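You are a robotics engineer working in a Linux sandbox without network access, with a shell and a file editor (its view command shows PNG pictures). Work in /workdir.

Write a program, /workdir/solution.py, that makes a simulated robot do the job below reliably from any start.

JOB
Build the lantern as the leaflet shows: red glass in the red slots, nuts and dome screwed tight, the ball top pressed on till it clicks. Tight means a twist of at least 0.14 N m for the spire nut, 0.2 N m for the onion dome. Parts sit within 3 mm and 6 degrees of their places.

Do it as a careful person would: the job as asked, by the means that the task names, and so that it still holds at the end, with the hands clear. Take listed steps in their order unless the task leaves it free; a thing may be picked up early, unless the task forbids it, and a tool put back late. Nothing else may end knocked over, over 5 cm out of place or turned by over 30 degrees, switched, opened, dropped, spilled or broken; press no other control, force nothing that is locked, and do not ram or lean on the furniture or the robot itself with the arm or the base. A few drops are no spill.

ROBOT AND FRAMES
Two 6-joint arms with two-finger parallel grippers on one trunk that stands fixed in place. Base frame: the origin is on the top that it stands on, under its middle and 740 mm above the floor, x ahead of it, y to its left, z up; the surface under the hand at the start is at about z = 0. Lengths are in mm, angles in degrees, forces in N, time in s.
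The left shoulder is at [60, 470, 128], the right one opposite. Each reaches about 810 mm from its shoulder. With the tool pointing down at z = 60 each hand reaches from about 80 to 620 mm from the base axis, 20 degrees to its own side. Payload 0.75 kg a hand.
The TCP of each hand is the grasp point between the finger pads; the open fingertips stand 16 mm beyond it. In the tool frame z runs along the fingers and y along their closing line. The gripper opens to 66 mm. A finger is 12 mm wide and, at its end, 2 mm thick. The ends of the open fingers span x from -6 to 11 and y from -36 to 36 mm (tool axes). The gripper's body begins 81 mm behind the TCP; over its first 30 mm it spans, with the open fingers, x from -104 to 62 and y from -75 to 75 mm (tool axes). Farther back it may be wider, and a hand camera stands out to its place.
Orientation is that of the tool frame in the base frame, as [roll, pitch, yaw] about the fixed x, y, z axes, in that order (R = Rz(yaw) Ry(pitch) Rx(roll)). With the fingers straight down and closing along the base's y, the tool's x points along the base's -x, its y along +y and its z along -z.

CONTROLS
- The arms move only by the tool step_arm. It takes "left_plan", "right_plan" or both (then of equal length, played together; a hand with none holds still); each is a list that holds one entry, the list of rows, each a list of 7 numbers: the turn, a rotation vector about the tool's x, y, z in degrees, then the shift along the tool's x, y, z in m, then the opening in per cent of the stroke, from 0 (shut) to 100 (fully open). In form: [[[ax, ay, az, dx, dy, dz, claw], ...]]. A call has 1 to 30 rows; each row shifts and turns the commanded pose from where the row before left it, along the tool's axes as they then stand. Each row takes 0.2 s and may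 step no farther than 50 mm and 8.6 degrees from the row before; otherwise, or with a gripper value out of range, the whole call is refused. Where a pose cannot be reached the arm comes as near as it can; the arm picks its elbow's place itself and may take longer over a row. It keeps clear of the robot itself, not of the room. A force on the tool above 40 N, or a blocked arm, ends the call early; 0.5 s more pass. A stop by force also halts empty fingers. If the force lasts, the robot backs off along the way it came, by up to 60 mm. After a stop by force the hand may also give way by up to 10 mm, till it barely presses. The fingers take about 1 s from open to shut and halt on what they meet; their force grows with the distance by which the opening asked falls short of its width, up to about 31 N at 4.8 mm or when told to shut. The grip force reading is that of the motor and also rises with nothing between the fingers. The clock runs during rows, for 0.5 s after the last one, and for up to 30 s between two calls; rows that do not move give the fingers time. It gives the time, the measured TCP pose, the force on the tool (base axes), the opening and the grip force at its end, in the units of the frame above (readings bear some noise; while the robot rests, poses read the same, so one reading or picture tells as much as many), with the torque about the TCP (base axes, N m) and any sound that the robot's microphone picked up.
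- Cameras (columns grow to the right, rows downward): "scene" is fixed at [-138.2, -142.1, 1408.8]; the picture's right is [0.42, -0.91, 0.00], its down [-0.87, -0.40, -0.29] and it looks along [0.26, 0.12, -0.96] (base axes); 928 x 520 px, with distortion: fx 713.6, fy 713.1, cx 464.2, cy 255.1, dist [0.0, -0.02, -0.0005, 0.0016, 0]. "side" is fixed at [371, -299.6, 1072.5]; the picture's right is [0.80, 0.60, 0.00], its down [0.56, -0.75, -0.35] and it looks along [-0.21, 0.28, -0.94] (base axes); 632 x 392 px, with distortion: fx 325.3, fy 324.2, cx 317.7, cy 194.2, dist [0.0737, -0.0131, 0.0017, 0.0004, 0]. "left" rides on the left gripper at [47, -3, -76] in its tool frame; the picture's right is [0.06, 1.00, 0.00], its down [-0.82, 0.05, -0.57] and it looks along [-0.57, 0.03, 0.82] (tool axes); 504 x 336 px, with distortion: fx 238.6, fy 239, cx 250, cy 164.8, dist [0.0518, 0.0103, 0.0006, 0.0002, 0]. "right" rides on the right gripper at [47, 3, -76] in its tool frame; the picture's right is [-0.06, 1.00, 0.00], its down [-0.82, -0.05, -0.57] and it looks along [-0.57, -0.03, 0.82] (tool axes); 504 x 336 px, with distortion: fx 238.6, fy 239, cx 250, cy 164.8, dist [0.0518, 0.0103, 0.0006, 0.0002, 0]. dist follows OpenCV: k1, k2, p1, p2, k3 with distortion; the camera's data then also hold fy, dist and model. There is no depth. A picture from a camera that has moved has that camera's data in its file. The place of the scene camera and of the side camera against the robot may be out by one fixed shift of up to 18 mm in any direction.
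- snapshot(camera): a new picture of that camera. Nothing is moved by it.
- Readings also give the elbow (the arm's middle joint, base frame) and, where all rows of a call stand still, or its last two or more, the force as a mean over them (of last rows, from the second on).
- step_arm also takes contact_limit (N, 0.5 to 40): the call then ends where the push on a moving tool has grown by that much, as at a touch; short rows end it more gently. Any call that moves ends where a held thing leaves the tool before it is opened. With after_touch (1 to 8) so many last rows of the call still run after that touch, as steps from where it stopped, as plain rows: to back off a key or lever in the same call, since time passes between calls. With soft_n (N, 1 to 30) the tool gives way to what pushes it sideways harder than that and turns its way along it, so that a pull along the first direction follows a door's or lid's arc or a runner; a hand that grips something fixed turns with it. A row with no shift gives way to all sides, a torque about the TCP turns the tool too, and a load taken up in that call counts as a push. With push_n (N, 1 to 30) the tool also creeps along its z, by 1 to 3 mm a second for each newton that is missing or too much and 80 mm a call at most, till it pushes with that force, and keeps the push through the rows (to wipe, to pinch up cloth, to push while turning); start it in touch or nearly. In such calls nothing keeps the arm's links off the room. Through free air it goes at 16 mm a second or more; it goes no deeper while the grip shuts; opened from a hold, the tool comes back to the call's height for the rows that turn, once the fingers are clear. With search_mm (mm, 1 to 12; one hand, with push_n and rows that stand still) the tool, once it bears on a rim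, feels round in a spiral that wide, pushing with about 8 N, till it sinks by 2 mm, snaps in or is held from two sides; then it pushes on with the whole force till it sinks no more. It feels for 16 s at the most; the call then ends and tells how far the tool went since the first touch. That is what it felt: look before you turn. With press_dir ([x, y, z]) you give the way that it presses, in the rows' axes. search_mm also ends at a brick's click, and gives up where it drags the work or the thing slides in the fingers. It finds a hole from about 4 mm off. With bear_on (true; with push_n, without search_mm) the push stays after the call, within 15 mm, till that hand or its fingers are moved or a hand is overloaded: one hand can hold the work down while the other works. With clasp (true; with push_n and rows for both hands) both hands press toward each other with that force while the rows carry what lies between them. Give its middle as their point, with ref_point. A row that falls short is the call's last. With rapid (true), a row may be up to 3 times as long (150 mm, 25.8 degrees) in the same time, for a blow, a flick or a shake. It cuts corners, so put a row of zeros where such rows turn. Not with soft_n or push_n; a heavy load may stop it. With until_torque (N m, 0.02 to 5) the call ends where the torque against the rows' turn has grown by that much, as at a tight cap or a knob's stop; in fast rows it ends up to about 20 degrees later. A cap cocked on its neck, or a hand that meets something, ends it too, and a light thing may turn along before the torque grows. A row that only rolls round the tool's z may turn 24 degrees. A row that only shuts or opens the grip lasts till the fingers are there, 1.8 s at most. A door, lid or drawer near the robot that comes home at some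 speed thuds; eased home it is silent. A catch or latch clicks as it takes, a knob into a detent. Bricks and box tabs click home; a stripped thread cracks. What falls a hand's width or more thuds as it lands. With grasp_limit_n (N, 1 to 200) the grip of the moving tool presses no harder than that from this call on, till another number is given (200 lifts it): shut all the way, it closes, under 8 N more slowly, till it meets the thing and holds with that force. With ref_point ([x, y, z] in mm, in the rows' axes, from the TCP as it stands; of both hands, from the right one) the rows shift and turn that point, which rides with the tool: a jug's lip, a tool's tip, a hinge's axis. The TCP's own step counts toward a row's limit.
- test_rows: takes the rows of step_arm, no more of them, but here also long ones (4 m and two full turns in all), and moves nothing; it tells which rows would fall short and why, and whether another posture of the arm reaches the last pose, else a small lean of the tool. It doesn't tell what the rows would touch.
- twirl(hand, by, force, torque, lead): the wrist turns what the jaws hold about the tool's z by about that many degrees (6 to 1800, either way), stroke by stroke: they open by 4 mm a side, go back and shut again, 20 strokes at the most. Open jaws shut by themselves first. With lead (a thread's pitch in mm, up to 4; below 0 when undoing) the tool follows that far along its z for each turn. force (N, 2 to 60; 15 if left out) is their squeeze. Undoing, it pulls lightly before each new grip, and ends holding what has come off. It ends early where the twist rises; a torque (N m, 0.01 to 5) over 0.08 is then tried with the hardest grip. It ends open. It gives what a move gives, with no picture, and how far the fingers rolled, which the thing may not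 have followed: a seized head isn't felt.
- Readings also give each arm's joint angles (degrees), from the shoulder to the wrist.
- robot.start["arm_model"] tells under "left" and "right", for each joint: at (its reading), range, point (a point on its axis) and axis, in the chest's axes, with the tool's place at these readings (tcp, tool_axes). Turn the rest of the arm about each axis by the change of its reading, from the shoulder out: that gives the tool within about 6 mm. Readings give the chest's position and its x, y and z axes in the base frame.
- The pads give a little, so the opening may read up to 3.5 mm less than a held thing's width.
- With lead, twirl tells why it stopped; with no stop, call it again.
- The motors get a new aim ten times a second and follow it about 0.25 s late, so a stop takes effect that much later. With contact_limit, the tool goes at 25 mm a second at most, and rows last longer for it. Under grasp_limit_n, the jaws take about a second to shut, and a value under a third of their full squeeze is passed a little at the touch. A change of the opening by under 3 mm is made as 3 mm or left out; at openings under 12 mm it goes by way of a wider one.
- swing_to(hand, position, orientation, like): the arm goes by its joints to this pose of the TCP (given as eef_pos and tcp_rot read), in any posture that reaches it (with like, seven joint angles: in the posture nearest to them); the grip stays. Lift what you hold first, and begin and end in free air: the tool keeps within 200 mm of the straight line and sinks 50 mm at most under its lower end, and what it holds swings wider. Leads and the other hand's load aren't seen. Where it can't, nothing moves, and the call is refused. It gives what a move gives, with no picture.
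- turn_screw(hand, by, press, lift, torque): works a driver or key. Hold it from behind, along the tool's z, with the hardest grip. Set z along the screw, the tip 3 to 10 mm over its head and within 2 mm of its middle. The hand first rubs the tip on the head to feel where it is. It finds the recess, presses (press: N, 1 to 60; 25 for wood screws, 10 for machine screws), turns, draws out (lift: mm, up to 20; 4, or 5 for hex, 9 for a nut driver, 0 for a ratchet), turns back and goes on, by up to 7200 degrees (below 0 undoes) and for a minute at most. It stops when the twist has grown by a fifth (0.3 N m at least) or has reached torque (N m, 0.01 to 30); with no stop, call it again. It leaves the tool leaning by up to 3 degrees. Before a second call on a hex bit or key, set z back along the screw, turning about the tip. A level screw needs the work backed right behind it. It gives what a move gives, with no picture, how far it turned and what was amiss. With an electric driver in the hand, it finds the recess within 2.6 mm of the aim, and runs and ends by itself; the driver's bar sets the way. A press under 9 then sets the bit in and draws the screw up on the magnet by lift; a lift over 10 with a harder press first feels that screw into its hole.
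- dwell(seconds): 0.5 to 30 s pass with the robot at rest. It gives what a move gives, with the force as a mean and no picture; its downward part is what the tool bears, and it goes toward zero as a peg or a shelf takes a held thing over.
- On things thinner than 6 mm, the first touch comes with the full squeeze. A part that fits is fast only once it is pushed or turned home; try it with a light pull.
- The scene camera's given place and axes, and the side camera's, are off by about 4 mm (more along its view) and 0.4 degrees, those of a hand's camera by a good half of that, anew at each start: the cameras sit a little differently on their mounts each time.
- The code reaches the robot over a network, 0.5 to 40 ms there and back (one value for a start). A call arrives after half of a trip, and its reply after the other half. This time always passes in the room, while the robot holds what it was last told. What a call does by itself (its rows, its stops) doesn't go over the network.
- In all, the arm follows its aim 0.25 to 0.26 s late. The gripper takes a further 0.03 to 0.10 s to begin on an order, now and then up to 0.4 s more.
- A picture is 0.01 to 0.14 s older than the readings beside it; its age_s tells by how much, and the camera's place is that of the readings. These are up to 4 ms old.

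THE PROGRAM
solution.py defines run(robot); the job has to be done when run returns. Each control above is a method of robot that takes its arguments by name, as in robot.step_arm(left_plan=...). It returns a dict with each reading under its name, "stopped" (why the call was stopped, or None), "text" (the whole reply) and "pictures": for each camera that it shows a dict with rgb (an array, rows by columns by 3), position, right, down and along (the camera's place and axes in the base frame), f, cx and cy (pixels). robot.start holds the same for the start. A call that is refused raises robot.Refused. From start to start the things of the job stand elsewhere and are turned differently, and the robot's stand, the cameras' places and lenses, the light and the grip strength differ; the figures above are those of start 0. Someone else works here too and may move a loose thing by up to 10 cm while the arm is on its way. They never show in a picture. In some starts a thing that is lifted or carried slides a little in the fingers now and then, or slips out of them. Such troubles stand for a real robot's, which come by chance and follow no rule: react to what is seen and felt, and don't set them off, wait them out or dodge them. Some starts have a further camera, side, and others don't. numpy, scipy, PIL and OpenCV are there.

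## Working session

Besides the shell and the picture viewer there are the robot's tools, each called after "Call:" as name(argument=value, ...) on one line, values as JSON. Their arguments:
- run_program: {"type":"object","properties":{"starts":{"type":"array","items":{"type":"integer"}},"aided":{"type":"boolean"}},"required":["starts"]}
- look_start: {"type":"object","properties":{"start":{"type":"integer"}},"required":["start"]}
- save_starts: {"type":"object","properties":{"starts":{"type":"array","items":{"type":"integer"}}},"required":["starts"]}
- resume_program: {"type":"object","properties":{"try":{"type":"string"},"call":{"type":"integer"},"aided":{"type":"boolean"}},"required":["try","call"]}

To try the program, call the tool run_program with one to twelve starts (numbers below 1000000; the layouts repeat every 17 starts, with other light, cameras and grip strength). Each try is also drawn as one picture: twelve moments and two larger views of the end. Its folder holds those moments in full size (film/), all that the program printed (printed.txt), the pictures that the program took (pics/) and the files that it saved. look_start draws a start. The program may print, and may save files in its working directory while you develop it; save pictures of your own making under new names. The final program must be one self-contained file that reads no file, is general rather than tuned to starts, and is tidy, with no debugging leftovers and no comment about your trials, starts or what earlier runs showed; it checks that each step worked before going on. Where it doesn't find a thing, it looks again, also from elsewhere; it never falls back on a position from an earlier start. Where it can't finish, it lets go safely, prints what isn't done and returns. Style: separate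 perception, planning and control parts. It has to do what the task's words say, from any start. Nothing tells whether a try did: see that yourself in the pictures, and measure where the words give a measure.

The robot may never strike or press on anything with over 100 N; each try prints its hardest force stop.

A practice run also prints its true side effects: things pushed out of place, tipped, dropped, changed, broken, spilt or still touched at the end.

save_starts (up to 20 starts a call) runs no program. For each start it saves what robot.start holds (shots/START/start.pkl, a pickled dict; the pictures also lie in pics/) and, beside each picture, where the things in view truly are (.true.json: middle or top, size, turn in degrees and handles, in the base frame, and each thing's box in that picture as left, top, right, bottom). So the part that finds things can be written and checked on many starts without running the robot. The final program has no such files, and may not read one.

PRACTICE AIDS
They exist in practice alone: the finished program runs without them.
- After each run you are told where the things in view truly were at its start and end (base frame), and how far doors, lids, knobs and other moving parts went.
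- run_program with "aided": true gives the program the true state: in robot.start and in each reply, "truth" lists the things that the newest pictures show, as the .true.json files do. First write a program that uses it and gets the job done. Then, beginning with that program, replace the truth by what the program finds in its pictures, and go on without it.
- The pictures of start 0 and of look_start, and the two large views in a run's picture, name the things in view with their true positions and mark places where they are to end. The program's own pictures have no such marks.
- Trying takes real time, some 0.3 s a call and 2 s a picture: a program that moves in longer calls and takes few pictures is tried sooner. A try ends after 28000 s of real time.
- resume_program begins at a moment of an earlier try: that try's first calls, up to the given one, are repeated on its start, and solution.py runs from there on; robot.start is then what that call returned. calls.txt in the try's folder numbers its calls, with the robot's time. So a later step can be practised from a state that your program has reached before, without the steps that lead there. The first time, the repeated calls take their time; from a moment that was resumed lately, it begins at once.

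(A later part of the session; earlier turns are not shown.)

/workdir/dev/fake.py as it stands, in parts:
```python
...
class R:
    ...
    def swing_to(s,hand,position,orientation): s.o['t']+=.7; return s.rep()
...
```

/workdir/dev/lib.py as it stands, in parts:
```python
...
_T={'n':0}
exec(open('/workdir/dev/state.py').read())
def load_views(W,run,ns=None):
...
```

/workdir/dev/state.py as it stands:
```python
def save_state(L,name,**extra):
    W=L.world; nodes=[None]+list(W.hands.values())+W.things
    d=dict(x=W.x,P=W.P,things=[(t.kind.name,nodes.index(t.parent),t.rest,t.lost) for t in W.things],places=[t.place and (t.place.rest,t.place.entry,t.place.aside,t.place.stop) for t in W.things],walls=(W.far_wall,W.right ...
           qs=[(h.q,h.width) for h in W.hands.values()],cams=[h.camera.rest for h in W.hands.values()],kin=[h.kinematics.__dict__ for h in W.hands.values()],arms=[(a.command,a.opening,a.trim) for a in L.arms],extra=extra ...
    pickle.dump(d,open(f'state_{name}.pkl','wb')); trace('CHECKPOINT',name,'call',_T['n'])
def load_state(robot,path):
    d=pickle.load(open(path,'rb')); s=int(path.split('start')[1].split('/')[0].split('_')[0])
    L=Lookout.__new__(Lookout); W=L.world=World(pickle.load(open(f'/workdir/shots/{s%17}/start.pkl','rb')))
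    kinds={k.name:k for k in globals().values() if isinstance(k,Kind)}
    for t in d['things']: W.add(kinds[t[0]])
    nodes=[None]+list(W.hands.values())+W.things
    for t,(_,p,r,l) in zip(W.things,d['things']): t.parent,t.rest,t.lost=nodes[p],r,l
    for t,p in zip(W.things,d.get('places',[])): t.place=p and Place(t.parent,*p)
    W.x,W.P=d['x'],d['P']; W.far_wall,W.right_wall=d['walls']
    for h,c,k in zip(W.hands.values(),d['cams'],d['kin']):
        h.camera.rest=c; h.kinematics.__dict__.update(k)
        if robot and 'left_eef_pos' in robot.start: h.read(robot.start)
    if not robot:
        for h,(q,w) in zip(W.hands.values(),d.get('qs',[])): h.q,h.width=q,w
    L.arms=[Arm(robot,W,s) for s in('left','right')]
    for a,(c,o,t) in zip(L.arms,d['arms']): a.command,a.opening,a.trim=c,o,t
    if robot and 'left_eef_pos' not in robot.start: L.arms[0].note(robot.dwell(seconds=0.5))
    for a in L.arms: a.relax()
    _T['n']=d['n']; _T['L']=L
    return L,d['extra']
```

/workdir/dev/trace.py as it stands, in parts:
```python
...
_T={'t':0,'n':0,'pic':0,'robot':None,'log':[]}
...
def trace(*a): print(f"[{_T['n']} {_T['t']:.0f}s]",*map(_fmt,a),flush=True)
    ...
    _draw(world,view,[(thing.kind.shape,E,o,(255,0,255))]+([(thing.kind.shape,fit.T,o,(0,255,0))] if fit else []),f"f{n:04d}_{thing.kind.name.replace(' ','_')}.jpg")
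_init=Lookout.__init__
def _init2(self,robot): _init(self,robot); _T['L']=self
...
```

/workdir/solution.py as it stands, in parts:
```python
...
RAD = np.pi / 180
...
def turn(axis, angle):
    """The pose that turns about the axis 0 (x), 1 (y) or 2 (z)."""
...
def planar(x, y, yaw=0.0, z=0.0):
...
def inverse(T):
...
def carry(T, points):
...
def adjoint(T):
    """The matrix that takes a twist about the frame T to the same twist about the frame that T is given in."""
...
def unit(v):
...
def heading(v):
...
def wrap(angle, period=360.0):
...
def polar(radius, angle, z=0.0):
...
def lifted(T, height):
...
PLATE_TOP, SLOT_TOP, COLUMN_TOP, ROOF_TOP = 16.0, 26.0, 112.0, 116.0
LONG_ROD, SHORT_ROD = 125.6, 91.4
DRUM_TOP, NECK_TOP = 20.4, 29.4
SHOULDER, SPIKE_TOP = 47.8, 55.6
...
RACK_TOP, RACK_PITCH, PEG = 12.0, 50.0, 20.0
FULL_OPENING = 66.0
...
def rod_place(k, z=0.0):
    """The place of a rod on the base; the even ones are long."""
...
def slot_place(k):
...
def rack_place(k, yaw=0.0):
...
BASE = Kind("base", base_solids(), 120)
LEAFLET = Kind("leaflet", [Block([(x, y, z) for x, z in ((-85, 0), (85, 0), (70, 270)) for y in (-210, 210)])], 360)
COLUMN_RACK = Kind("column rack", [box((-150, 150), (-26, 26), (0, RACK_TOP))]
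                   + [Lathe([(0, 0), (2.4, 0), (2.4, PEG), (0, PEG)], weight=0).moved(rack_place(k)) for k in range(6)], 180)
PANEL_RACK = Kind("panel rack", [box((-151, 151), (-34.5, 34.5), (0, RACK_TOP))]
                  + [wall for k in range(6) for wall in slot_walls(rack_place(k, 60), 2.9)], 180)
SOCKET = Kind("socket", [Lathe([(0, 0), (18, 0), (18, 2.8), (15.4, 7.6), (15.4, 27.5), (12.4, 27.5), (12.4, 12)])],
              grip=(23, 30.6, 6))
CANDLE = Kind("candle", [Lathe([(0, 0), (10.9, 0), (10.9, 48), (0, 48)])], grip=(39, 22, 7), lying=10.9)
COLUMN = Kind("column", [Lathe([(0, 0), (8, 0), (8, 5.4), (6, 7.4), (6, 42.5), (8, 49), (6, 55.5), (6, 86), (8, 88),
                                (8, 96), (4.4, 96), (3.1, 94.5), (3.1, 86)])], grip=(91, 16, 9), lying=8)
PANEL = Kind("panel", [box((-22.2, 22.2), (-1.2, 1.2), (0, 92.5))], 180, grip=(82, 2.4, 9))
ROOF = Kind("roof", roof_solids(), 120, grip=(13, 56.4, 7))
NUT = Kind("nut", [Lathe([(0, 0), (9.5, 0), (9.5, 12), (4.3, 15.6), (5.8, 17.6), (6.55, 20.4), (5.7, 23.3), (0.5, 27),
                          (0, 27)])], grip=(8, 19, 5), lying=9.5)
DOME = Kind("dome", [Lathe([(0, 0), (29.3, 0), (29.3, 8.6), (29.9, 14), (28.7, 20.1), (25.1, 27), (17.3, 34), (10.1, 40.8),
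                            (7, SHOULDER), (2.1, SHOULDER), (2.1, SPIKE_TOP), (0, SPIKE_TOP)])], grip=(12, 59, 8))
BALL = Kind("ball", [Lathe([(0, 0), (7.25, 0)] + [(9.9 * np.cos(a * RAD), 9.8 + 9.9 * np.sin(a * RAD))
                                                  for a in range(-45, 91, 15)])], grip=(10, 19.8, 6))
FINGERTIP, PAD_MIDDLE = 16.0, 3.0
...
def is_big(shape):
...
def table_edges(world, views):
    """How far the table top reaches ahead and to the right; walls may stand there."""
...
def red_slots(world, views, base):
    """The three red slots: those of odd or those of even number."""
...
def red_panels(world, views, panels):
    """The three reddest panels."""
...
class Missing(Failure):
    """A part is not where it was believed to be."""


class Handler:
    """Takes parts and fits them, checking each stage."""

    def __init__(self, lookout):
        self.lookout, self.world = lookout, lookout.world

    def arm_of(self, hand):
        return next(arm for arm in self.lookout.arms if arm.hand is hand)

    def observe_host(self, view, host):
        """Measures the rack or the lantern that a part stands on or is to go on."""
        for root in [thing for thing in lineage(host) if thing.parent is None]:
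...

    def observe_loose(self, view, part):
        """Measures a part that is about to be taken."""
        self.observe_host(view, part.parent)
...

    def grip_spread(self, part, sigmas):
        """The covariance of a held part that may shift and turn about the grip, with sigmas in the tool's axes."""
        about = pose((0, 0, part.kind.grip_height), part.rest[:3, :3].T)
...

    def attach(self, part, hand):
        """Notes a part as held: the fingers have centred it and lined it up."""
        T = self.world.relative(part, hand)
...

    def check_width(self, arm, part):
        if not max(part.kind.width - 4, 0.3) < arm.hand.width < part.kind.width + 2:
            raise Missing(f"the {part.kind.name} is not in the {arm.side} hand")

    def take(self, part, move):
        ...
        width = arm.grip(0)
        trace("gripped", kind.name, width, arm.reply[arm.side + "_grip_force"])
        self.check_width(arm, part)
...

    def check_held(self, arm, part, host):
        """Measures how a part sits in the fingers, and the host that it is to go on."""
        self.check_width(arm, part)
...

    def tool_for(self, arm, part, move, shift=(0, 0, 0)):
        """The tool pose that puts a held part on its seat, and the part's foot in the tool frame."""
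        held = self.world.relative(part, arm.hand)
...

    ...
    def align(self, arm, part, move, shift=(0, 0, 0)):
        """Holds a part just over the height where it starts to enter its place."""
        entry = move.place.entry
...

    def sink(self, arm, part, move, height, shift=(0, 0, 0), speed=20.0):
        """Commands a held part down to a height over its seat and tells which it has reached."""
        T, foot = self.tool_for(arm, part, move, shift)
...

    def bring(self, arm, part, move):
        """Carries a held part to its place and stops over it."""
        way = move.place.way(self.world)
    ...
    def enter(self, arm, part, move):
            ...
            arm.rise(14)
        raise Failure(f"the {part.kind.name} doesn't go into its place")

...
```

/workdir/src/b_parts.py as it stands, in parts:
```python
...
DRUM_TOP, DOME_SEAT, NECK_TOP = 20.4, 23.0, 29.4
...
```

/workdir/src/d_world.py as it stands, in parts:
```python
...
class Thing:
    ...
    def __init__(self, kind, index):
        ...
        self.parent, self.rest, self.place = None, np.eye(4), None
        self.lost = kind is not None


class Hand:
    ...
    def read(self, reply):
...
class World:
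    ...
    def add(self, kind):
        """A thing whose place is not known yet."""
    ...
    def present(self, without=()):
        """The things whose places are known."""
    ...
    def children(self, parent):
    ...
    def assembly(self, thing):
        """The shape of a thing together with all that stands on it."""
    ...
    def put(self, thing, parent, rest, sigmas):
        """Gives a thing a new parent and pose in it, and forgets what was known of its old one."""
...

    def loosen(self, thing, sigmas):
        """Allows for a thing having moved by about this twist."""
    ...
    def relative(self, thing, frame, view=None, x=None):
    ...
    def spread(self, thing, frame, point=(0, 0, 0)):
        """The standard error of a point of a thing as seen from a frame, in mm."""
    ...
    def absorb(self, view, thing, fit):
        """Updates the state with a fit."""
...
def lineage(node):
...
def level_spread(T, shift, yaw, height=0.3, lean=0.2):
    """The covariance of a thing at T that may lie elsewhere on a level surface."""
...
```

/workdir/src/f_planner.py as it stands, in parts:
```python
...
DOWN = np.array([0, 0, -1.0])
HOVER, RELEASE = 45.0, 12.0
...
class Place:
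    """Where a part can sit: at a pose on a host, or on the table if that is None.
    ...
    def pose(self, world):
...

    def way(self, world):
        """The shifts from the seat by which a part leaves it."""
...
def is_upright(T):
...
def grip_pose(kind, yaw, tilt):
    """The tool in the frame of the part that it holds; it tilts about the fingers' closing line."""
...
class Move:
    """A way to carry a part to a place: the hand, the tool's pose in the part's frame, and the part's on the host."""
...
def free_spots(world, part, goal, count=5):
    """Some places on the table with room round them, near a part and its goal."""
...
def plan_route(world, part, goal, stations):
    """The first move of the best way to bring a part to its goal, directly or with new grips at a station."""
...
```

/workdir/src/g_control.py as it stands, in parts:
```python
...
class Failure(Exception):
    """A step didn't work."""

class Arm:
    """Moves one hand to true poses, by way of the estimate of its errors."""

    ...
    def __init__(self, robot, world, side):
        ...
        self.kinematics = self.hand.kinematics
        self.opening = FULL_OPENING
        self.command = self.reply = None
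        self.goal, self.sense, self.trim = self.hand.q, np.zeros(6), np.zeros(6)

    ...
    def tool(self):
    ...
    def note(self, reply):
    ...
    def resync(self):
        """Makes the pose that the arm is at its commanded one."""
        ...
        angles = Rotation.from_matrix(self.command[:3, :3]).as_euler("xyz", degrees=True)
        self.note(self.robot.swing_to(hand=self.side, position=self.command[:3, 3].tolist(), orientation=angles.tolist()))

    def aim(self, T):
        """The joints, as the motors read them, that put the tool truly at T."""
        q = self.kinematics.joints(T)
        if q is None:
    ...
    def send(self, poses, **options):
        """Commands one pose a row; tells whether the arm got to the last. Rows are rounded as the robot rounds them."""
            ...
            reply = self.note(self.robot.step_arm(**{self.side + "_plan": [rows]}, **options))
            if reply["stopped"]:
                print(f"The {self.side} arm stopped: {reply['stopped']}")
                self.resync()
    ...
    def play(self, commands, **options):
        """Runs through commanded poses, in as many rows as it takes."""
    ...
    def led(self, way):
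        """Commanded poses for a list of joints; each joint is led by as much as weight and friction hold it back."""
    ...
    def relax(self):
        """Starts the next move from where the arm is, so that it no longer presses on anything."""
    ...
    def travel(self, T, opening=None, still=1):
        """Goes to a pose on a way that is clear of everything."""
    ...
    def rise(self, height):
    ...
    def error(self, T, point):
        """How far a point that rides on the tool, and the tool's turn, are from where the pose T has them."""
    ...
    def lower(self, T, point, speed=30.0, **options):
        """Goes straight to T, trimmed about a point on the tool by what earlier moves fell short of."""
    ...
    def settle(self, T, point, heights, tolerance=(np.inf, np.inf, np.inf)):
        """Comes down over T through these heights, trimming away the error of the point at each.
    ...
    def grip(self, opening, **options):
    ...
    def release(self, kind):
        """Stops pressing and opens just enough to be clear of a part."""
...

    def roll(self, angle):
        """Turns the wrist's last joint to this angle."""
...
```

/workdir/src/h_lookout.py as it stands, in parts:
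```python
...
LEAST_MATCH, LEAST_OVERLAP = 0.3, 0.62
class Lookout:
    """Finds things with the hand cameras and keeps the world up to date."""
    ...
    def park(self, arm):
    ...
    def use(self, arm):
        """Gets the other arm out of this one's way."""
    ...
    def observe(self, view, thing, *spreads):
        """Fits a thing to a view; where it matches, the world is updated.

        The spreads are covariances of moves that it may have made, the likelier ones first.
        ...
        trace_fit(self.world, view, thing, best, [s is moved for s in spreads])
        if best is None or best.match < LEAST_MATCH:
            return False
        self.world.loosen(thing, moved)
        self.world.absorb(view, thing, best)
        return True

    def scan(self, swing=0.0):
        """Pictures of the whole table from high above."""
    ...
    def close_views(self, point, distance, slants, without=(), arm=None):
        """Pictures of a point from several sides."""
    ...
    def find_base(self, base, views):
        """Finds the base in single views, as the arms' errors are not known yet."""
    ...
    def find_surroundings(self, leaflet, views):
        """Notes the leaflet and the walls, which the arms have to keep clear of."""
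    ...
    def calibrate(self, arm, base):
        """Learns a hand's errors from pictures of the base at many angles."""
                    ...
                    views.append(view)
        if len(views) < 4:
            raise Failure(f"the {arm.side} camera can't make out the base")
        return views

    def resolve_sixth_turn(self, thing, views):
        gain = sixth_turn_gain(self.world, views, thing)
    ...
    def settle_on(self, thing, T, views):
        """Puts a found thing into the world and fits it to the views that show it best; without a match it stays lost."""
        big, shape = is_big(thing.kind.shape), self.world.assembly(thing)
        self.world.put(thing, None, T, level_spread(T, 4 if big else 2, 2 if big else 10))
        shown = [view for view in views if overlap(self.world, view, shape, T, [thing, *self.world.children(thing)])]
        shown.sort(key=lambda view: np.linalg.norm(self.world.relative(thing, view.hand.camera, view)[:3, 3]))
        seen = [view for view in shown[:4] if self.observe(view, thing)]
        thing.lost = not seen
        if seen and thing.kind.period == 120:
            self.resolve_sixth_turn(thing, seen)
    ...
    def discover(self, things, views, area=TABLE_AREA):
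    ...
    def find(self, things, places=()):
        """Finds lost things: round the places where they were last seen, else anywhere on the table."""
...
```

View /tmp/a.png

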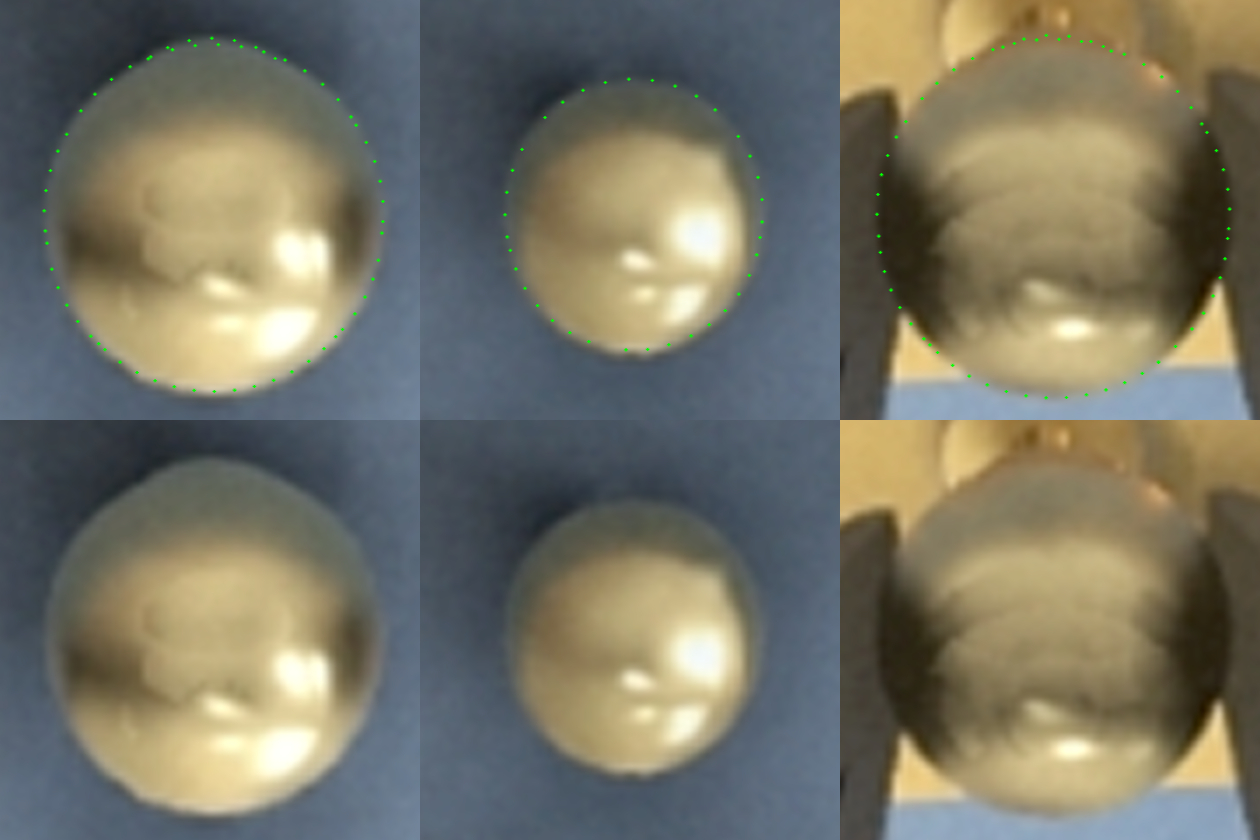

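```bash
cd /workdir; python3 - <<'E'
def sub(f,a,b):
    s=open(f).read(); assert s.count(a)==1,(f,a,s.count(a)); open(f,'w').write(s.replace(a,b))
g='src/g_control.py'
sub(g,'''        self.command = self.reply = None
''','''        self.command, self.reply = self.hand.reading, robot.start
''')
sub(g,'''        self.note(self.robot.swing_to(hand=self.side, position=self.command[:3, 3].tolist(), orientation=angles.tolist()))
''','''        try:
            self.note(self.robot.swing_to(hand=self.side, position=self.command[:3, 3].tolist(), orientation=angles.tolist()))
        except self.robot.Refused as refusal:
            print(f"The {self.side} arm can't be reset here: {refusal}")
''')
sub(g,'''    def roll(self, angle):''','''    def push(self, force):
        """Pushes along the fingers for two seconds; tells what was heard."""
        self.send([self.command] * 10, push_n=force)
        heard = self.heard
        self.resync()
        return heard

    def roll(self, angle):''')
sub(g,'''            if reply["stopped"]:
''','''            self.heard = reply.get("heard")
            if reply["stopped"]:
''')
sub(g,'''        self.opening = FULL_OPENING
        self.command''','''        self.opening, self.heard = FULL_OPENING, None
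        self.command''')
sub('src/d_world.py','''        self.lost = kind is not None
''','''        self.lost, self.fitted = kind is not None, False
''')
sub('src/d_world.py','''    def loosen(self, thing, sigmas):''','''    def lose(self, thing):
        """Notes that a thing is no longer where it was; tells where that was."""
        T = self.pose(thing)
        self.put(thing, None, T, np.zeros(6))
        thing.lost = True
        return carry(T, thing.kind.shape.centre)

    def loosen(self, thing, sigmas):''')
h='src/h_lookout.py'
sub(h,'''        self.world.loosen(thing, moved)
        self.world.absorb(view, thing, best)
        return True
''','''        self.world.loosen(thing, moved)
        self.world.absorb(view, thing, best)
        return best.match
''')
sub(h,'''        if best is None or best.match < LEAST_MATCH:
            return False
''','''        if best is None or best.match < LEAST_MATCH:
            return 0.0
''')
sub(h,'''"""Fits a thing to a view; where it matches, the world is updated.
''','''"""Fits a thing to a view and tells how well it matches, or 0; where it does, the world is updated.
''')
sub(h,'''        big, shape = is_big(thing.kind.shape), self.world.assembly(thing)
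''','''        big, shape = is_big(thing.kind.shape), self.world.assembly(thing)
        known = thing.rest[:2, 3].any() and self.world.children(thing)
        if known:
            change = heading(T[:, 0]) - heading(thing.rest[:, 0])
            T = T @ turn(2, wrap(change, 60 if thing.kind is BASE else 180) - change)
''')
sub(h,'''        if seen and thing.kind.period == 120:''','''        if seen and thing.kind.period == 120 and not known:''')
open(h,'a').write('''
    def confirm(self, thing):
        """Whether new pictures from nearby show a thing where it is believed to be."""
        views = self.close_views(carry(self.world.pose(thing), thing.kind.shape.centre), 150 + thing.kind.shape.radius,
                                 (20, 35), [thing, *self.world.children(thing)])
        return np.mean([self.observe(view, thing, level_spread(self.world.pose(thing), 1, 1)) for view in views] or 0) > 0.45

    def find_again(self, thing):
        self.find([thing], [self.world.lose(thing)])
''')
E
cat > src/i_handling.py <<'E'

# ======================================================================================
# Skills: handling
# ======================================================================================

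class Missing(Failure):
    """A thing is not where it was believed to be."""

    def __init__(self, thing, where):
        super().__init__(f"the {thing.kind.name} is not {where}")
        self.thing = thing


class Handler:
    """Takes parts and fits them, checking each stage."""

    def __init__(self, lookout):
        self.lookout, self.world = lookout, lookout.world

    def arm_of(self, hand):
        return next(arm for arm in self.lookout.arms if arm.hand is hand)

    def observe_host(self, view, host, without=()):
        """Measures the rack or the lantern that a part stands on or is to go on."""
        for root in [thing for thing in lineage(host) if thing.parent is None]:
            T = self.world.pose(root)
            tops = [t for t in self.world.present(without) if t.kind in (ROOF, DOME) and root in lineage(t)]
            matches = [self.lookout.observe(view, root, level_spread(T, 0.2, 0.1, 0, 0), level_spread(T, 3, 3, 0, 0))]
            matches += [self.lookout.observe(view, top, level_spread(np.eye(4), 0.1, 0.05, 0, 0)) for top in tops]
            if root.kind is BASE and max(matches) < 0.4:
                raise Missing(root, "where it was")

    def observe_loose(self, view, part):
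        """Measures a part that is about to be taken."""
        self.observe_host(view, part.parent)
        T = self.world.pose(part)
        spreads = [level_spread(T, 0.7, 1.0, 0.1, 0.3)] + ([] if part.parent else [level_spread(T, 5, 12, 0.1, 0.3)])
        if not self.lookout.observe(view, part, *spreads):
            raise Missing(part, "where it was")

    def grip_spread(self, part, sigmas):
        """The covariance of a held part that may shift and turn about the grip, with sigmas in the tool's axes."""
        about = pose((0, 0, part.kind.grip_height), part.rest[:3, :3].T)
        return adjoint(about) @ np.diag(np.square(sigmas)) @ adjoint(about).T

    def attach(self, part, hand):
        """Notes a part as held: the fingers have centred it and lined it up."""
        T = self.world.relative(part, hand)
        grip_point = carry(T, (0, 0, part.kind.grip_height))
        z = unit(T[:3, 2] * (1, 0, 1))
        y = np.array([0, np.sign(T[1, 1]), 0]) if part.kind is PANEL else unit(np.cross(z, T[:3, 0]))
        T = pose(grip_point * (1, 0, 1), np.array([np.cross(y, z), y, z]).T) @ pose((0, 0, -part.kind.grip_height))
        self.world.put(part, hand, T, np.zeros(6))
        self.world.loosen(part, self.grip_spread(part, (0.7, 0.3, 0.7, 0.4, 1.0, 1.0 if part.kind is ROOF else 0.3)))

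    @staticmethod
    def holds(arm, part):
        return arm.opening == 0 and max(part.kind.width - 4, 0.3) < arm.hand.width < part.kind.width + 2

    def check_width(self, arm, part):
        if not self.holds(arm, part):
            raise Missing(part, f"in the {arm.side} hand")

    def take(self, arm, part, move):
        kind, way = part.kind, part.place.way(self.world) if part.place else [-35 * DOWN]
        pad = carry(inverse(move.grip), (0, 0, kind.grip_height))
        arm.travel(lifted(self.world.pose(part) @ move.grip, HOVER), kind.opening)
        self.observe_loose(arm.view(), part)
        arm.settle(self.world.pose(part) @ move.grip, pad, (18, 8))
        self.observe_loose(arm.view(), part)
        arm.settle(self.world.pose(part) @ move.grip, pad, (4, 0.5), (1.0, 1.2, 2.0))
        width = arm.grip(0)
        trace("gripped", kind.name, width, arm.reply[arm.side + "_grip_force"])
        self.check_width(arm, part)
        self.attach(part, arm.hand)
        arm.shift(way)
        trace("lifted", arm.hand.width, self.world.pose(part)[:3, 3])
        self.check_width(arm, part)

    def check_held(self, arm, part, host):
        """Measures how a part sits in the fingers, and the host that it is to go on."""
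        self.check_width(arm, part)
        view = arm.view()
        self.observe_host(view, host)
        twist = 1.0 if part.kind is ROOF else 0.05
        seen = self.lookout.observe(view, part, self.grip_spread(part, (0.4, 0.05, 0.7, 0.1, 1.2, twist / 2)),
                                    self.grip_spread(part, (2.5, 0.1, 4.0, 0.3, 6.0, 3 * twist)))
        trace("held", seen, arm.hand.width, self.world.x[part.index], "spread", self.world.spread(part, host))
        return seen

    def tool_for(self, arm, part, move, shift=(0, 0, 0)):
        """The tool pose that puts a held part on its seat, and the part's foot in the tool frame."""
        held = self.world.relative(part, arm.hand)
        return pose(shift) @ self.world.pose(move.place.host) @ move.seat @ inverse(held), held[:3, 3]

    def height_over(self, part, move):
        return (self.world.pose(part) - self.world.pose(move.place.host) @ move.seat)[2, 3]

    def align(self, arm, part, move, shift=(0, 0, 0)):
        """Holds a part just over the height where it starts to enter its place."""
        entry = move.place.entry
        arm.settle(*self.tool_for(arm, part, move, shift), [entry + 12])
        self.check_held(arm, part, move.place.host)
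        arm.settle(*self.tool_for(arm, part, move, shift), (entry + 8.5, entry + 5.5, entry + 3),
                   (0.6, 2.5, 0.4 if part.kind is ROOF else 1.5))

    def sink(self, arm, part, move, height, shift=(0, 0, 0), speed=20.0):
        """Commands a held part down to a height over its seat and tells which it has reached."""
        T, foot = self.tool_for(arm, part, move, shift)
        arm.lower(lifted(T, height), foot, speed)
        self.check_width(arm, part)
        trace("sink", height, "reached", self.height_over(part, move), arm.error(lifted(T, height), foot), arm.reply[arm.side + "_force"])
        return self.height_over(part, move)

    def bring(self, arm, part, move):
        """Carries a held part to its place and stops over it."""
        way = move.place.way(self.world)
        arm.travel(self.tool_for(arm, part, move, way[-1])[0], still=0)
        if len(way) > 1:
            arm.settle(*self.tool_for(arm, part, move, way[1]), (8, 4))
            self.check_held(arm, part, move.place.host)
            arm.settle(*self.tool_for(arm, part, move, way[1]), [2])

    def enter(self, arm, part, move, shift):
        """Lowers a held part onto its place; tells whether it went in rather than coming down on a rim."""
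        entry, stop = move.place.entry, move.place.stop
        self.align(arm, part, move, shift)
        inside = max(entry - 4, 0.55 * entry + 0.45 * stop)
        return any(self.sink(arm, part, move, entry - depth, shift) < inside for depth in (6, 10))

    def slide_home(self, arm, part, move):
        """Lowers a guided part to its stop, rocking it where it binds; tells whether it got there."""
        stop = move.place.stop
        heights = np.arange(move.place.entry - 30, 5, -30)
        if len(heights):
            arm.settle(*self.tool_for(arm, part, move), heights)
        for radius in (1.5, 3.0):
            if self.sink(arm, part, move, stop - 4) < stop + 1.5:
                return True
            middle = arm.command
            arm.play([pose(polar(radius, 60 * k)) @ middle for k in range(7)] + [middle])
            trace("rocked", radius, self.height_over(part, move))
        self.check_held(arm, part, move.place.host)
        return self.height_over(part, move) < stop + 2.5

    def insert(self, arm, part, move):
        """Puts a held part into its place and keeps hold of it; where it doesn't go in, it is lifted and aimed anew."""
        self.bring(arm, part, move)
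        if move.place.host is None:
            self.align(arm, part, move)
            self.sink(arm, part, move, -2)
            return
        for k in range(9):
            shift = polar(0 if k < 2 else 0.6 + 0.15 * k, 137.5 * k)
            if self.enter(arm, part, move, shift) and self.slide_home(arm, part, move):
                return
            arm.rise(move.place.entry + 14 - self.height_over(part, move))
        raise Failure(f"the {part.kind.name} doesn't go into its place")

    def note_placed(self, part, move):
        place, rest = move.place, move.place.rest
        if is_upright(rest):
            rest = planar(*rest[:2, 3], heading(move.seat[:, 0]), rest[2, 3] + place.stop)
        self.world.put(part, place.host, rest, (1, 1, 1.5, 0.7, 0.7, 0.5) if place.host else level_spread(rest, 2.5, 3))
        part.place = place

    def let_go(self, arm, part):
        """Opens, draws back and checks that a part has stayed in its place."""
        arm.release(part.kind)
        arm.rise(HOVER)
        view = arm.view()
        self.observe_host(view, part.parent, [part])
        seen = self.lookout.observe(view, part)
        trace("placed", part.kind.name, seen, self.world.x[part.index])
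        if not seen:
            raise Missing(part, "where it was put")
E
cat > src/j_fastening.py <<'E'

# ======================================================================================
# Skills: fastening
# ======================================================================================

STROKE = 165.0


class Thread:
    """How a part is screwed on.

    stride: the turn between two checks of the twist near the seat. step: the turn between them when tightening.
    tight: the twist reading, in N m, that counts as tight, with a margin. plenty: the one at which tightening ends.
    aside: how far off the tool's axis the part is taken for tightening, as it creeps along the pads.
    """

    def __init__(self, stride, step, tight, plenty, aside):
        self.stride, self.step, self.tight, self.plenty, self.aside = stride, step, tight, plenty, aside


THREADS = {NUT: Thread(46, 8, 0.165, 0.24, 2.8), DOME: Thread(23, 4, 0.27, 0.33, 2.0)}


class Fastener:
    """Screws and presses parts home that sit at the start of their threads or pegs."""

    def __init__(self, handler):
        self.handler, self.lookout, self.world = handler, handler.lookout, handler.world

    def measure(self, arm, part):
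        """The height of a part over its seat."""
        view = arm.view()
        self.handler.observe_host(view, part.parent, [part])
        if not self.lookout.observe(view, part, np.diag([0.1, 0.1, 1.0, 0.1, 0.1, 0]) ** 2):
            raise Missing(part, "on the lantern")
        return (self.world.pose(part) - part.place.pose(self.world))[2, 3]

    def over(self, arm, part):
        """The upright tool pose that grips a part with the wrist turned as it is."""
        x, y, z = self.world.pose(part)[:3, 3]
        return planar(x, y, heading(-arm.tool[:, 0]), z) @ grip_pose(part.kind, 0, 0)

    def regrip(self, arm, part, roll, aside=0.3):
        """Lets go, turns the wrist back and takes the part anew, with its axis this far off the tool's."""
        arm.release(part.kind)
        arm.roll(roll)
        height = self.measure(arm, part)
        arm.settle(self.over(arm, part) @ pose((-aside, 0, 0)), np.array([0, 0, 10.0]), [0.5], (1.0, 2.0, 3.0))
        arm.grip(0)
        self.handler.check_width(arm, part)
        trace("regrip", height, self.world.relative(part, arm.hand)[:3, 3])
        return height

    def run_down(self, arm, stride):
        """One stroke; tells whether it ended at a rising twist."""
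        twists = []
        for angle in np.arange(STROKE, arm.hand.q[5] + 5, -stride)[::-1]:
            arm.roll(angle)
            twists.append(arm.twist)
            if arm.twist > 0.12:
                break
        trace("run", np.array(twists), arm.hand.width)
        return max(twists, default=0) > 0.12

    def tighten(self, arm, thread):
        """Turns on in small steps, till the twist is plenty or the pads slip; tells the twist that was reached."""
        twists, axis = [], pose((thread.aside, 0, 0))
        arm.relax()
        arm.play(arm.led([arm.goal]))
        while len(twists) * thread.step < 64 and sum(twist > thread.plenty for twist in twists) < 2:
            arm.play([arm.command @ axis @ turn(2, thread.step) @ inverse(axis)])
            twists.append(arm.twist)
        trace("tighten", np.array(twists), arm.hand.width)
        return np.mean(sorted(twists)[-3:])

    def screw(self, arm, part):
        thread, tries = THREADS[part.kind], 0
        self.run_down(arm, thread.stride)
        for _ in range(16):
            height = self.regrip(arm, part, -STROKE)
            if self.run_down(arm, 165 if part.kind is NUT and height > 1.5 else thread.stride):
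                self.regrip(arm, part, -30.0, thread.aside)
                if self.tighten(arm, thread) > thread.tight:
                    return
                tries += 1
                if tries == 4:
                    break
        raise Failure(f"the {part.kind.name} doesn't get tight")

    def press(self, arm, part):
        """Presses the ball till it clicks: held at first, then with the fingertips on its top."""
        for force in (13, 16):
            heard = arm.push(force)
            trace("push", force, heard, arm.hand.width)
            if heard:
                return
        arm.release(part.kind)
        arm.rise(25)
        self.measure(arm, part)
        arm.grip(10)
        arm.settle(self.over(arm, part), np.array([0, 0, FINGERTIP]), (24, 20, 17.5), (0.8, 2.0, 3.0))
        heard = any(arm.push(force) for force in (16, 20, 25))
        arm.rise(10)
        if not heard:
            raise Failure(f"the {part.kind.name} doesn't click")

    def fasten(self, arm, part, move):
        if not self.handler.holds(arm, part):
            arm.travel(lifted(self.world.pose(part) @ move.grip, HOVER), part.kind.opening)
            self.regrip(arm, part, arm.hand.q[5])
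        (self.press if part.kind is BALL else self.screw)(arm, part)
E
cat > src/z_job.py <<'E'

# ======================================================================================
# The job
# ======================================================================================

class Job:
    """The steps of the leaflet, and what to do when one of them goes wrong."""

    TRIES = 8

    def __init__(self, robot):
        self.lookout = Lookout(robot)
        self.world = self.lookout.world
        self.handler = Handler(self.lookout)
        self.fastener = Fastener(self.handler)
        self.base, self.leaflet = self.world.add(BASE), self.world.add(LEAFLET)
        self.racks = [self.world.add(COLUMN_RACK), self.world.add(PANEL_RACK)]
        for rack, kind, yaw, entry, sigmas in zip(self.racks, (COLUMN, PANEL), (0, 60), (PEG, 10),
                                                  ((1, 1, 0.2, 0.5, 0.5, 0), (1, 0.5, 0.3, 2.5, 0.3, 1))):
            for k in range(6):
                part = self.world.add(kind)
                self.world.put(part, rack, rack_place(k, yaw), sigmas)
                part.place = Place(rack, part.rest, entry)
        for kind in (ROOF, SOCKET, CANDLE, DOME, BALL, NUT, NUT, NUT):
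            self.world.add(kind)
        self.red_slots, self.red_panels = [], []

    def parts(self, kind):
        return [thing for thing in self.world.things if thing.kind is kind]

    def survey(self):
        """Calibrates the hands on the base, finds everything and tells the colours."""
        lookout, world = self.lookout, self.world
        views, close = lookout.find_first(self.base, self.leaflet)
        world.far_wall, world.right_wall = table_edges(world, views)
        self.red_slots = red_slots(world, close, self.base)
        loose = [thing for thing in world.things if thing.lost and thing is not self.leaflet]
        lookout.find(loose, lookout.discover(loose, views + close))
        self.red_panels = red_panels(world, views + close, self.parts(PANEL))
        trace_survey(self)

    def steps(self):
        """The leaflet's steps: like parts, and the places that they go to."""
        base, (roof,), (dome,) = self.base, self.parts(ROOF), self.parts(DOME)
        rods = [Place(base, rod_place(k, PLATE_TOP), (SHORT_ROD if k % 2 else LONG_ROD) - PLATE_TOP) for k in range(6)]
        slots = [Place(base, slot_place(k), SLOT_TOP - PLATE_TOP, polar(12, 60 * k + 30)) for k in range(6)]
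        return [
            (self.parts(SOCKET), [Place(base, planar(0, 0, 0, PLATE_TOP), 6)]),
            (self.parts(CANDLE), [Place(base, planar(0, 0, 0, PLATE_TOP + 11), 17)]),
            (self.parts(COLUMN), rods),
            (self.red_panels, [slots[k] for k in self.red_slots]),
            ([p for p in self.parts(PANEL) if p not in self.red_panels], [slots[k] for k in range(6) if k not in self.red_slots]),
            ([roof], [Place(base, planar(0, 0, 0, COLUMN_TOP), LONG_ROD - COLUMN_TOP)]),
            (self.parts(NUT), [Place(base, rod_place(k, ROOF_TOP), LONG_ROD - ROOF_TOP, stop=5.2) for k in (0, 2, 4)]),
            ([dome], [Place(roof, planar(0, 0, 0, DOME_SEAT), NECK_TOP - DOME_SEAT, stop=2.3)]),
            (self.parts(BALL), [Place(dome, planar(0, 0, 0, SHOULDER), SPIKE_TOP - SHOULDER, stop=1.3)]),
        ]

    def build(self):
        steps = self.steps()
        for (parts, places), following in zip(steps, steps[1:] + [None]):
            if parts[0].kind is ROOF:
                self.stand_up(*following)
            self.fit_all(parts, places)

    def stand_up(self, nuts, places):
        """Stands the nuts up while there is still room round the lantern; those that can't be reached yet have to wait."""
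        for nut in nuts:
            try:
                self.work_on(nut, places[0], [], lambda: not nut.lost and is_upright(self.world.pose(nut)))
            except NoRoute as failure:
                print(failure)

    def fit_all(self, parts, places):
        """Fits like parts to like places, first those that are far from the nearer arm; the others serve as stations."""
        def distance(T, hand):
            return np.linalg.norm(T[:3, 3] - hand.kinematics.shoulder)

        near, far = sorted(self.world.hands.values(), key=lambda hand: sum(distance(self.world.pose(p), hand) for p in parts))
        free = [place for place in places if not any(part.fitted and part.place.same_as(place) for part in parts)]
        free.sort(key=lambda place: -distance(place.pose(self.world), near))
        while free:
            loose = sorted((part for part in parts if not part.fitted), key=lambda part: distance(self.world.pose(part), far))
            for goal, part in itertools.product(free, loose):
                try:
                    self.work_on(part, goal, [place for place in free if place is not goal], lambda: part.fitted)
                except NoRoute as failure:
                    print(failure)
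                    continue
                free.remove(goal)
                trace_done(self, part)
                break
            else:
                raise Failure(f"no {parts[0].kind.name} can be brought to its place")

    def plan(self, part, goal, others):
        taken = [thing.place for thing in self.world.things]
        racked = part.kind in (COLUMN, PANEL) and is_upright(self.world.pose(part))
        stations = [place for place in others if place not in taken] if racked else free_spots(self.world, part, goal)
        move = plan_route(self.world, part, goal, stations)
        if move.hand is None:
            raise NoRoute(f"No arm can bring this {part.kind.name} to that place.")
        trace("move", part.kind.name, move.hand.side, move.cost, "tilt", -np.arcsin(move.grip[2, 0]) / RAD, "direct", move.place is goal, (self.world.pose(move.place.host) @ move.seat)[:3, 3])
        return move

    def work_on(self, part, goal, others, done):
        """Moves a part on towards its goal till done() holds, recovering from what goes wrong."""
        move, source, failures = None, part.place, 0
        while not done():
            if part.parent not in self.world.hands.values() and part.place is not goal:
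                move, source = self.plan(part, goal, others), part.place
            try:
                self.carry_out(part, move, goal)
            except Failure as failure:
                failures += 1
                print(f"Trouble: {failure}.")
                trace_trouble(self, part, failure)
                if failures == self.TRIES:
                    raise
                self.recover(self.handler.arm_of(move.hand), part, failure, [move.place, source])

    def carry_out(self, part, move, goal):
        """Does what is left to do of a move."""
        arm = self.lookout.use(self.handler.arm_of(move.hand))
        if part.place is not move.place:
            if part.parent is not arm.hand:
                self.handler.take(arm, part, move)
            self.handler.insert(arm, part, move)
            self.handler.note_placed(part, move)
        if move.place.stop:
            self.fastener.fasten(arm, part, move)
        if arm.opening < part.kind.width or move.place.stop:
            self.handler.let_go(arm, part)
        part.fitted = move.place is goal

    def recover(self, arm, part, failure, places):
        """Draws the hand back and finds out where things are; a part may have stayed on or fallen onto one of the places."""
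        held = part.parent is arm.hand and self.handler.holds(arm, part)
        missing = failure.thing if isinstance(failure, Missing) else None
        if part.parent is arm.hand and not held:
            missing = part
        foot = self.world.pose(part)[:3, 3]
        near = [place for place in places if place and place.host and np.linalg.norm((place.pose(self.world)[:3, 3] - foot)[:2]) < 25]
        if not held and arm.opening < part.kind.width:
            arm.release(part.kind)
        arm.rise(max([HOVER] + [place.pose(self.world)[2, 3] + place.entry + 25 - foot[2] for place in near if held]))
        if missing is part:
            self.find_part(part, near)
        elif missing and not self.lookout.confirm(missing):
            self.lookout.find_again(missing)

    def find_part(self, part, places):
        """Looks for a part on some places, and then on the table."""
        last = self.world.pose(part)
        for place in places:
            self.world.put(part, place.host, lifted(place.rest, place.stop / 2), (1, 1, 2, 1, 1, 0.5))
            part.place = place
            root = next(thing for thing in lineage(part) if thing.parent is None)
            if root is not self.base and not self.lookout.confirm(root):
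                self.lookout.find_again(root)
            if self.lookout.confirm(part):
                return
        self.world.put(part, None, last, np.zeros(6))
        self.lookout.find_again(part)

    def clear_hands(self):
        """Sets down whatever is still held, and parks the arms."""
        for arm in self.lookout.arms:
            for part in self.world.children(arm.hand):
                spot = free_spots(self.world, part, Place(None, self.world.pose(part)), 1)[0]
                move = Move(0, arm.hand, None, spot, spot.rest @ turn(2, heading(self.world.pose(part)[:, 0])))
                try:
                    self.handler.insert(self.lookout.use(arm), part, move)
                except Failure as failure:
                    print(f"Trouble: {failure}.")
                self.handler.note_placed(part, move)
            if arm.opening == 0:
                arm.grip(min(arm.hand.width + RELEASE, FULL_OPENING))
                arm.rise(HOVER)
        for arm in self.lookout.arms:
            self.lookout.park(arm)

    def undone(self):
        return [thing.kind.name for thing in self.world.things if thing.kind.width and not thing.fitted]


def run(robot):
    job = Job(robot)
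    for stage in ((job.survey, job.build), (job.clear_hands,)):
        try:
            for step in stage:
                step()
        except (Failure, robot.Refused) as failure:
            print(f"Stopped: {failure}.")
    print("Not fitted: " + ", ".join(job.undone()) if job.undone() else "The lantern is built.")
E
python3 - <<'E'
def sub(f,a,b):
    s=open(f).read(); assert s.count(a)==1,(f,a,s.count(a)); open(f,'w').write(s.replace(a,b))
import os; os.chdir('/workdir')
sub('src/g_control.py','''class Arm:
''','''class NoRoute(Exception):
    """The planner knows no way to bring a part to a place."""


class Arm:
''')
sub('src/f_planner.py','''    def way(self, world):''','''    def same_as(self, other):
        return self.host is other.host and np.allclose(self.rest, other.rest)

    def way(self, world):''')
sub('src/h_lookout.py','''    def resolve_sixth_turn(self''','''    def find_first(self, base, leaflet):
        """Finds the base and calibrates both hands on it; returns the views from above and those of the base."""
        for swing in (0, 8, -8):
            base.lost = True
            views = self.scan(swing)
            if self.find_base(base, views):
                self.find_surroundings(leaflet, views)
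                close = [self.calibrate(arm, base) for arm in self.arms[::-1]]
                if min(map(len, close)) >= 4:
                    close = sum(close, [])
                    self.resolve_sixth_turn(base, close[::3])
                    self.find_surroundings(leaflet, views + close)
                    return views, close
        raise Failure("can't make out the base")

    def resolve_sixth_turn(self''')
sub('src/h_lookout.py','''        if len(views) < 4:
            raise Failure(f"the {arm.side} camera can't make out the base")
''','')
# dev
sub('dev/trace.py','''_init=Lookout.__init__''','''def _truth(kind,p):
    key={'socket':'socket','candle':'short candle','column':'lantern column','panel':' panel','roof':'roof','nut':'nut','dome':'onion','ball':'ball','base':'lantern base','column rack':'column board','panel rack':'panel rack','leaflet':'leaflet'}[kind.name]
    ts=[t for t in _T.get('truth',[]) if key in t['name']]
    if not ts: return ''
    t=min(ts,key=lambda t:np.linalg.norm(np.array(t['centre'])-p)); return f"TRUE {t['name']} {t['centre']} yaw {t['yaw']} tilt {t['tilt']} z {t['foot_top_z']}"
def trace_survey(job):
    W=job.world
    for t in W.things:
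        if t.parent is None: p=carry(W.pose(t),t.kind.shape.centre); trace('FOUND',t.kind.name,t.lost,p,heading(W.pose(t)[:,0]),W.pose(t)[2,2])
    for h in W.hands.values(): trace(h.side,W.x[h.index],W.x[h.camera.index])
    trace('walls',W.far_wall,W.right_wall,'reds',job.red_slots,[W.things.index(p) for p in job.red_panels]); save_state(job.lookout,'found')
def trace_done(job,part):
    W=job.world; p=carry(W.pose(part),part.kind.shape.centre); n=sum(t.fitted for t in W.things)
    trace('DONE',n,part.kind.name,p,_truth(part.kind,p)); save_state(job.lookout,f'done{n}')
def trace_trouble(job,part,failure):
    W=job.world; p=carry(W.pose(part),part.kind.shape.centre)
    import traceback; trace('TROUBLE',failure,p,[f.name for f in traceback.extract_tb(failure.__traceback__)][2:],_truth(part.kind,p)); save_state(job.lookout,f"trouble{_T['n']}")
_jinit=Job.__init__
def _jinit2(self,robot): _jinit(self,robot); _T['job']=self
Job.__init__=_jinit2
_init=Lookout.__init__''')
sub('dev/state.py','''extra=extra,n=_T['n'])
''','''extra=extra,n=_T['n'],fitted=[t.fitted for t in W.things])
    if 'job' in _T: d['reds']=(_T['job'].red_slots,[W.things.index(p) for p in _T['job'].red_panels])
''')
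sub('dev/state.py','''    W.x,W.P=d['x']''','''    for t,f in zip(W.things,d.get('fitted',[])): t.fitted=f
    W.x,W.P=d['x']''')
open('dev/state.py','a').write('''def load_job(robot,path):
    L,ex=load_state(robot,path); d=pickle.load(open(path,'rb')); W=L.world
    J=Job.__new__(Job); J.lookout,J.world=L,W; J.handler=Handler(L); J.fastener=Fastener(J.handler); J.base,J.leaflet=W.things[:2]; J.racks=W.things[2:4]
    J.red_slots,J.red_panels=d['reds'][0],[W.things[i] for i in d['reds'][1]]; _T['job']=J
    return J
''')
E
python3 dev/build.py src/z_job.py dev/state.py dev/trace.py; python3 -c "
import ast;ast.parse(open('solution.py').read())"; cat dev/fake.py; cat dev/t20.py
```

```text
"""Kinematic stand-in for the robot, to catch plain bugs before a real try."""
import sys,pickle,os
os.makedirs('/tmp/fake',exist_ok=True); os.chdir('/tmp/fake')
exec(open('/workdir/solution.py').read())
class R:
    class Refused(Exception): pass
    def __init__(s,n):
        s.start=pickle.load(open(f'/workdir/shots/{n}/start.pkl','rb')); s.o={k:v for k,v in s.start.items() if k!='pictures'}; s.o['text']='t: 0'
        s.T={h:pose(s.o[h+'_eef_pos'],Rotation.from_euler('xyz',s.o[h+'_tcp_rot'],degrees=True).as_matrix()) for h in('left','right')}
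        s.cam={h:inverse(s.T[h])@camera_pose(s.start['pictures'][h]) for h in s.T}
    def rep(s):
        for h,T in s.T.items(): s.o[h+'_eef_pos']=T[:3,3].tolist(); s.o[h+'_tcp_rot']=Rotation.from_matrix(T[:3,:3]).as_euler('xyz',degrees=True).tolist()
        return dict(s.o)
    def swing_to(s,hand,position,orientation): s.o['t']+=.7; return s.rep()
    def step_arm(s,**k):
        for h in s.T:
            for r in k.get(h+'_plan',[[]])[0]:
                assert np.linalg.norm(r[:3])<=8.6 and np.linalg.norm(r[3:6])<=.05
                s.T[h]=s.T[h]@from_twist(np.r_[np.array(r[3:6])*1000,r[:3]]); s.o['t']+=.2; s.o[h+'_gripper_width']=r[6]*.66
        s.o['t']+=.5; return s.rep()
    def snapshot(s,camera):
        d=dict(s.start['pictures'][camera]); T=s.T[camera]@s.cam[camera]; d.update(position=T[:3,3],right=T[:3,0],down=T[:3,1],along=T[:3,2]); print(camera,s.T[camera][:3,3],s.o['t'])
        return dict(text='',pictures={camera:d})
run(R(int(sys.argv[1])))
from lib import *
for run,name in (('007_start0','column2'),('007_start5','column0')):
    L,ex=load_state(None,f'/workdir/runs/{run}/state_{name}.pkl'); W=L.world
    for h in W.hands.values(): h.q=PARKED.copy()
    of=lambda k:[t for t in W.things if t.kind is k]; base=of(BASE)[0]
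    slot=lambda k:Place(base,slot_place(k),10,polar(12,60*k+30))
    def show(name,part,goal,st):
        t=time.time(); m=plan_route(W,part,goal,st); print(name,m.hand and (m.hand.side,round(m.cost,1),round(-np.arcsin(m.grip[2,0])/RAD),m.place is goal,(W.pose(m.place.host)@m.seat)[:3,3]),round(time.time()-t,1))
    p=of(PANEL)[1]; p.place=Place(p.parent,p.rest,10)
    for k in range(6): show(k,p,slot(k),[slot((k+2)%6),slot((k+4)%6)])
    g=Place(base,planar(0,0,0,112),13.6); show('roof',of(ROOF)[0],g,free_spots(W,of(ROOF)[0],g))
    for k,n in enumerate(of(NUT)):
        g=Place(base,rod_place(2*k,116),9.6); show(f'nut {W.pose(n)[:2,3]}',n,g,free_spots(W,n,g))
    g=Place(base,planar(0,0,0,130),10); show('dome',of(DOME)[0],g,free_spots(W,of(DOME)[0],g))
    g=Place(base,planar(0,0,0,178),7); show('ball',of(BALL)[0],g,free_spots(W,of(BALL)[0],g))
```

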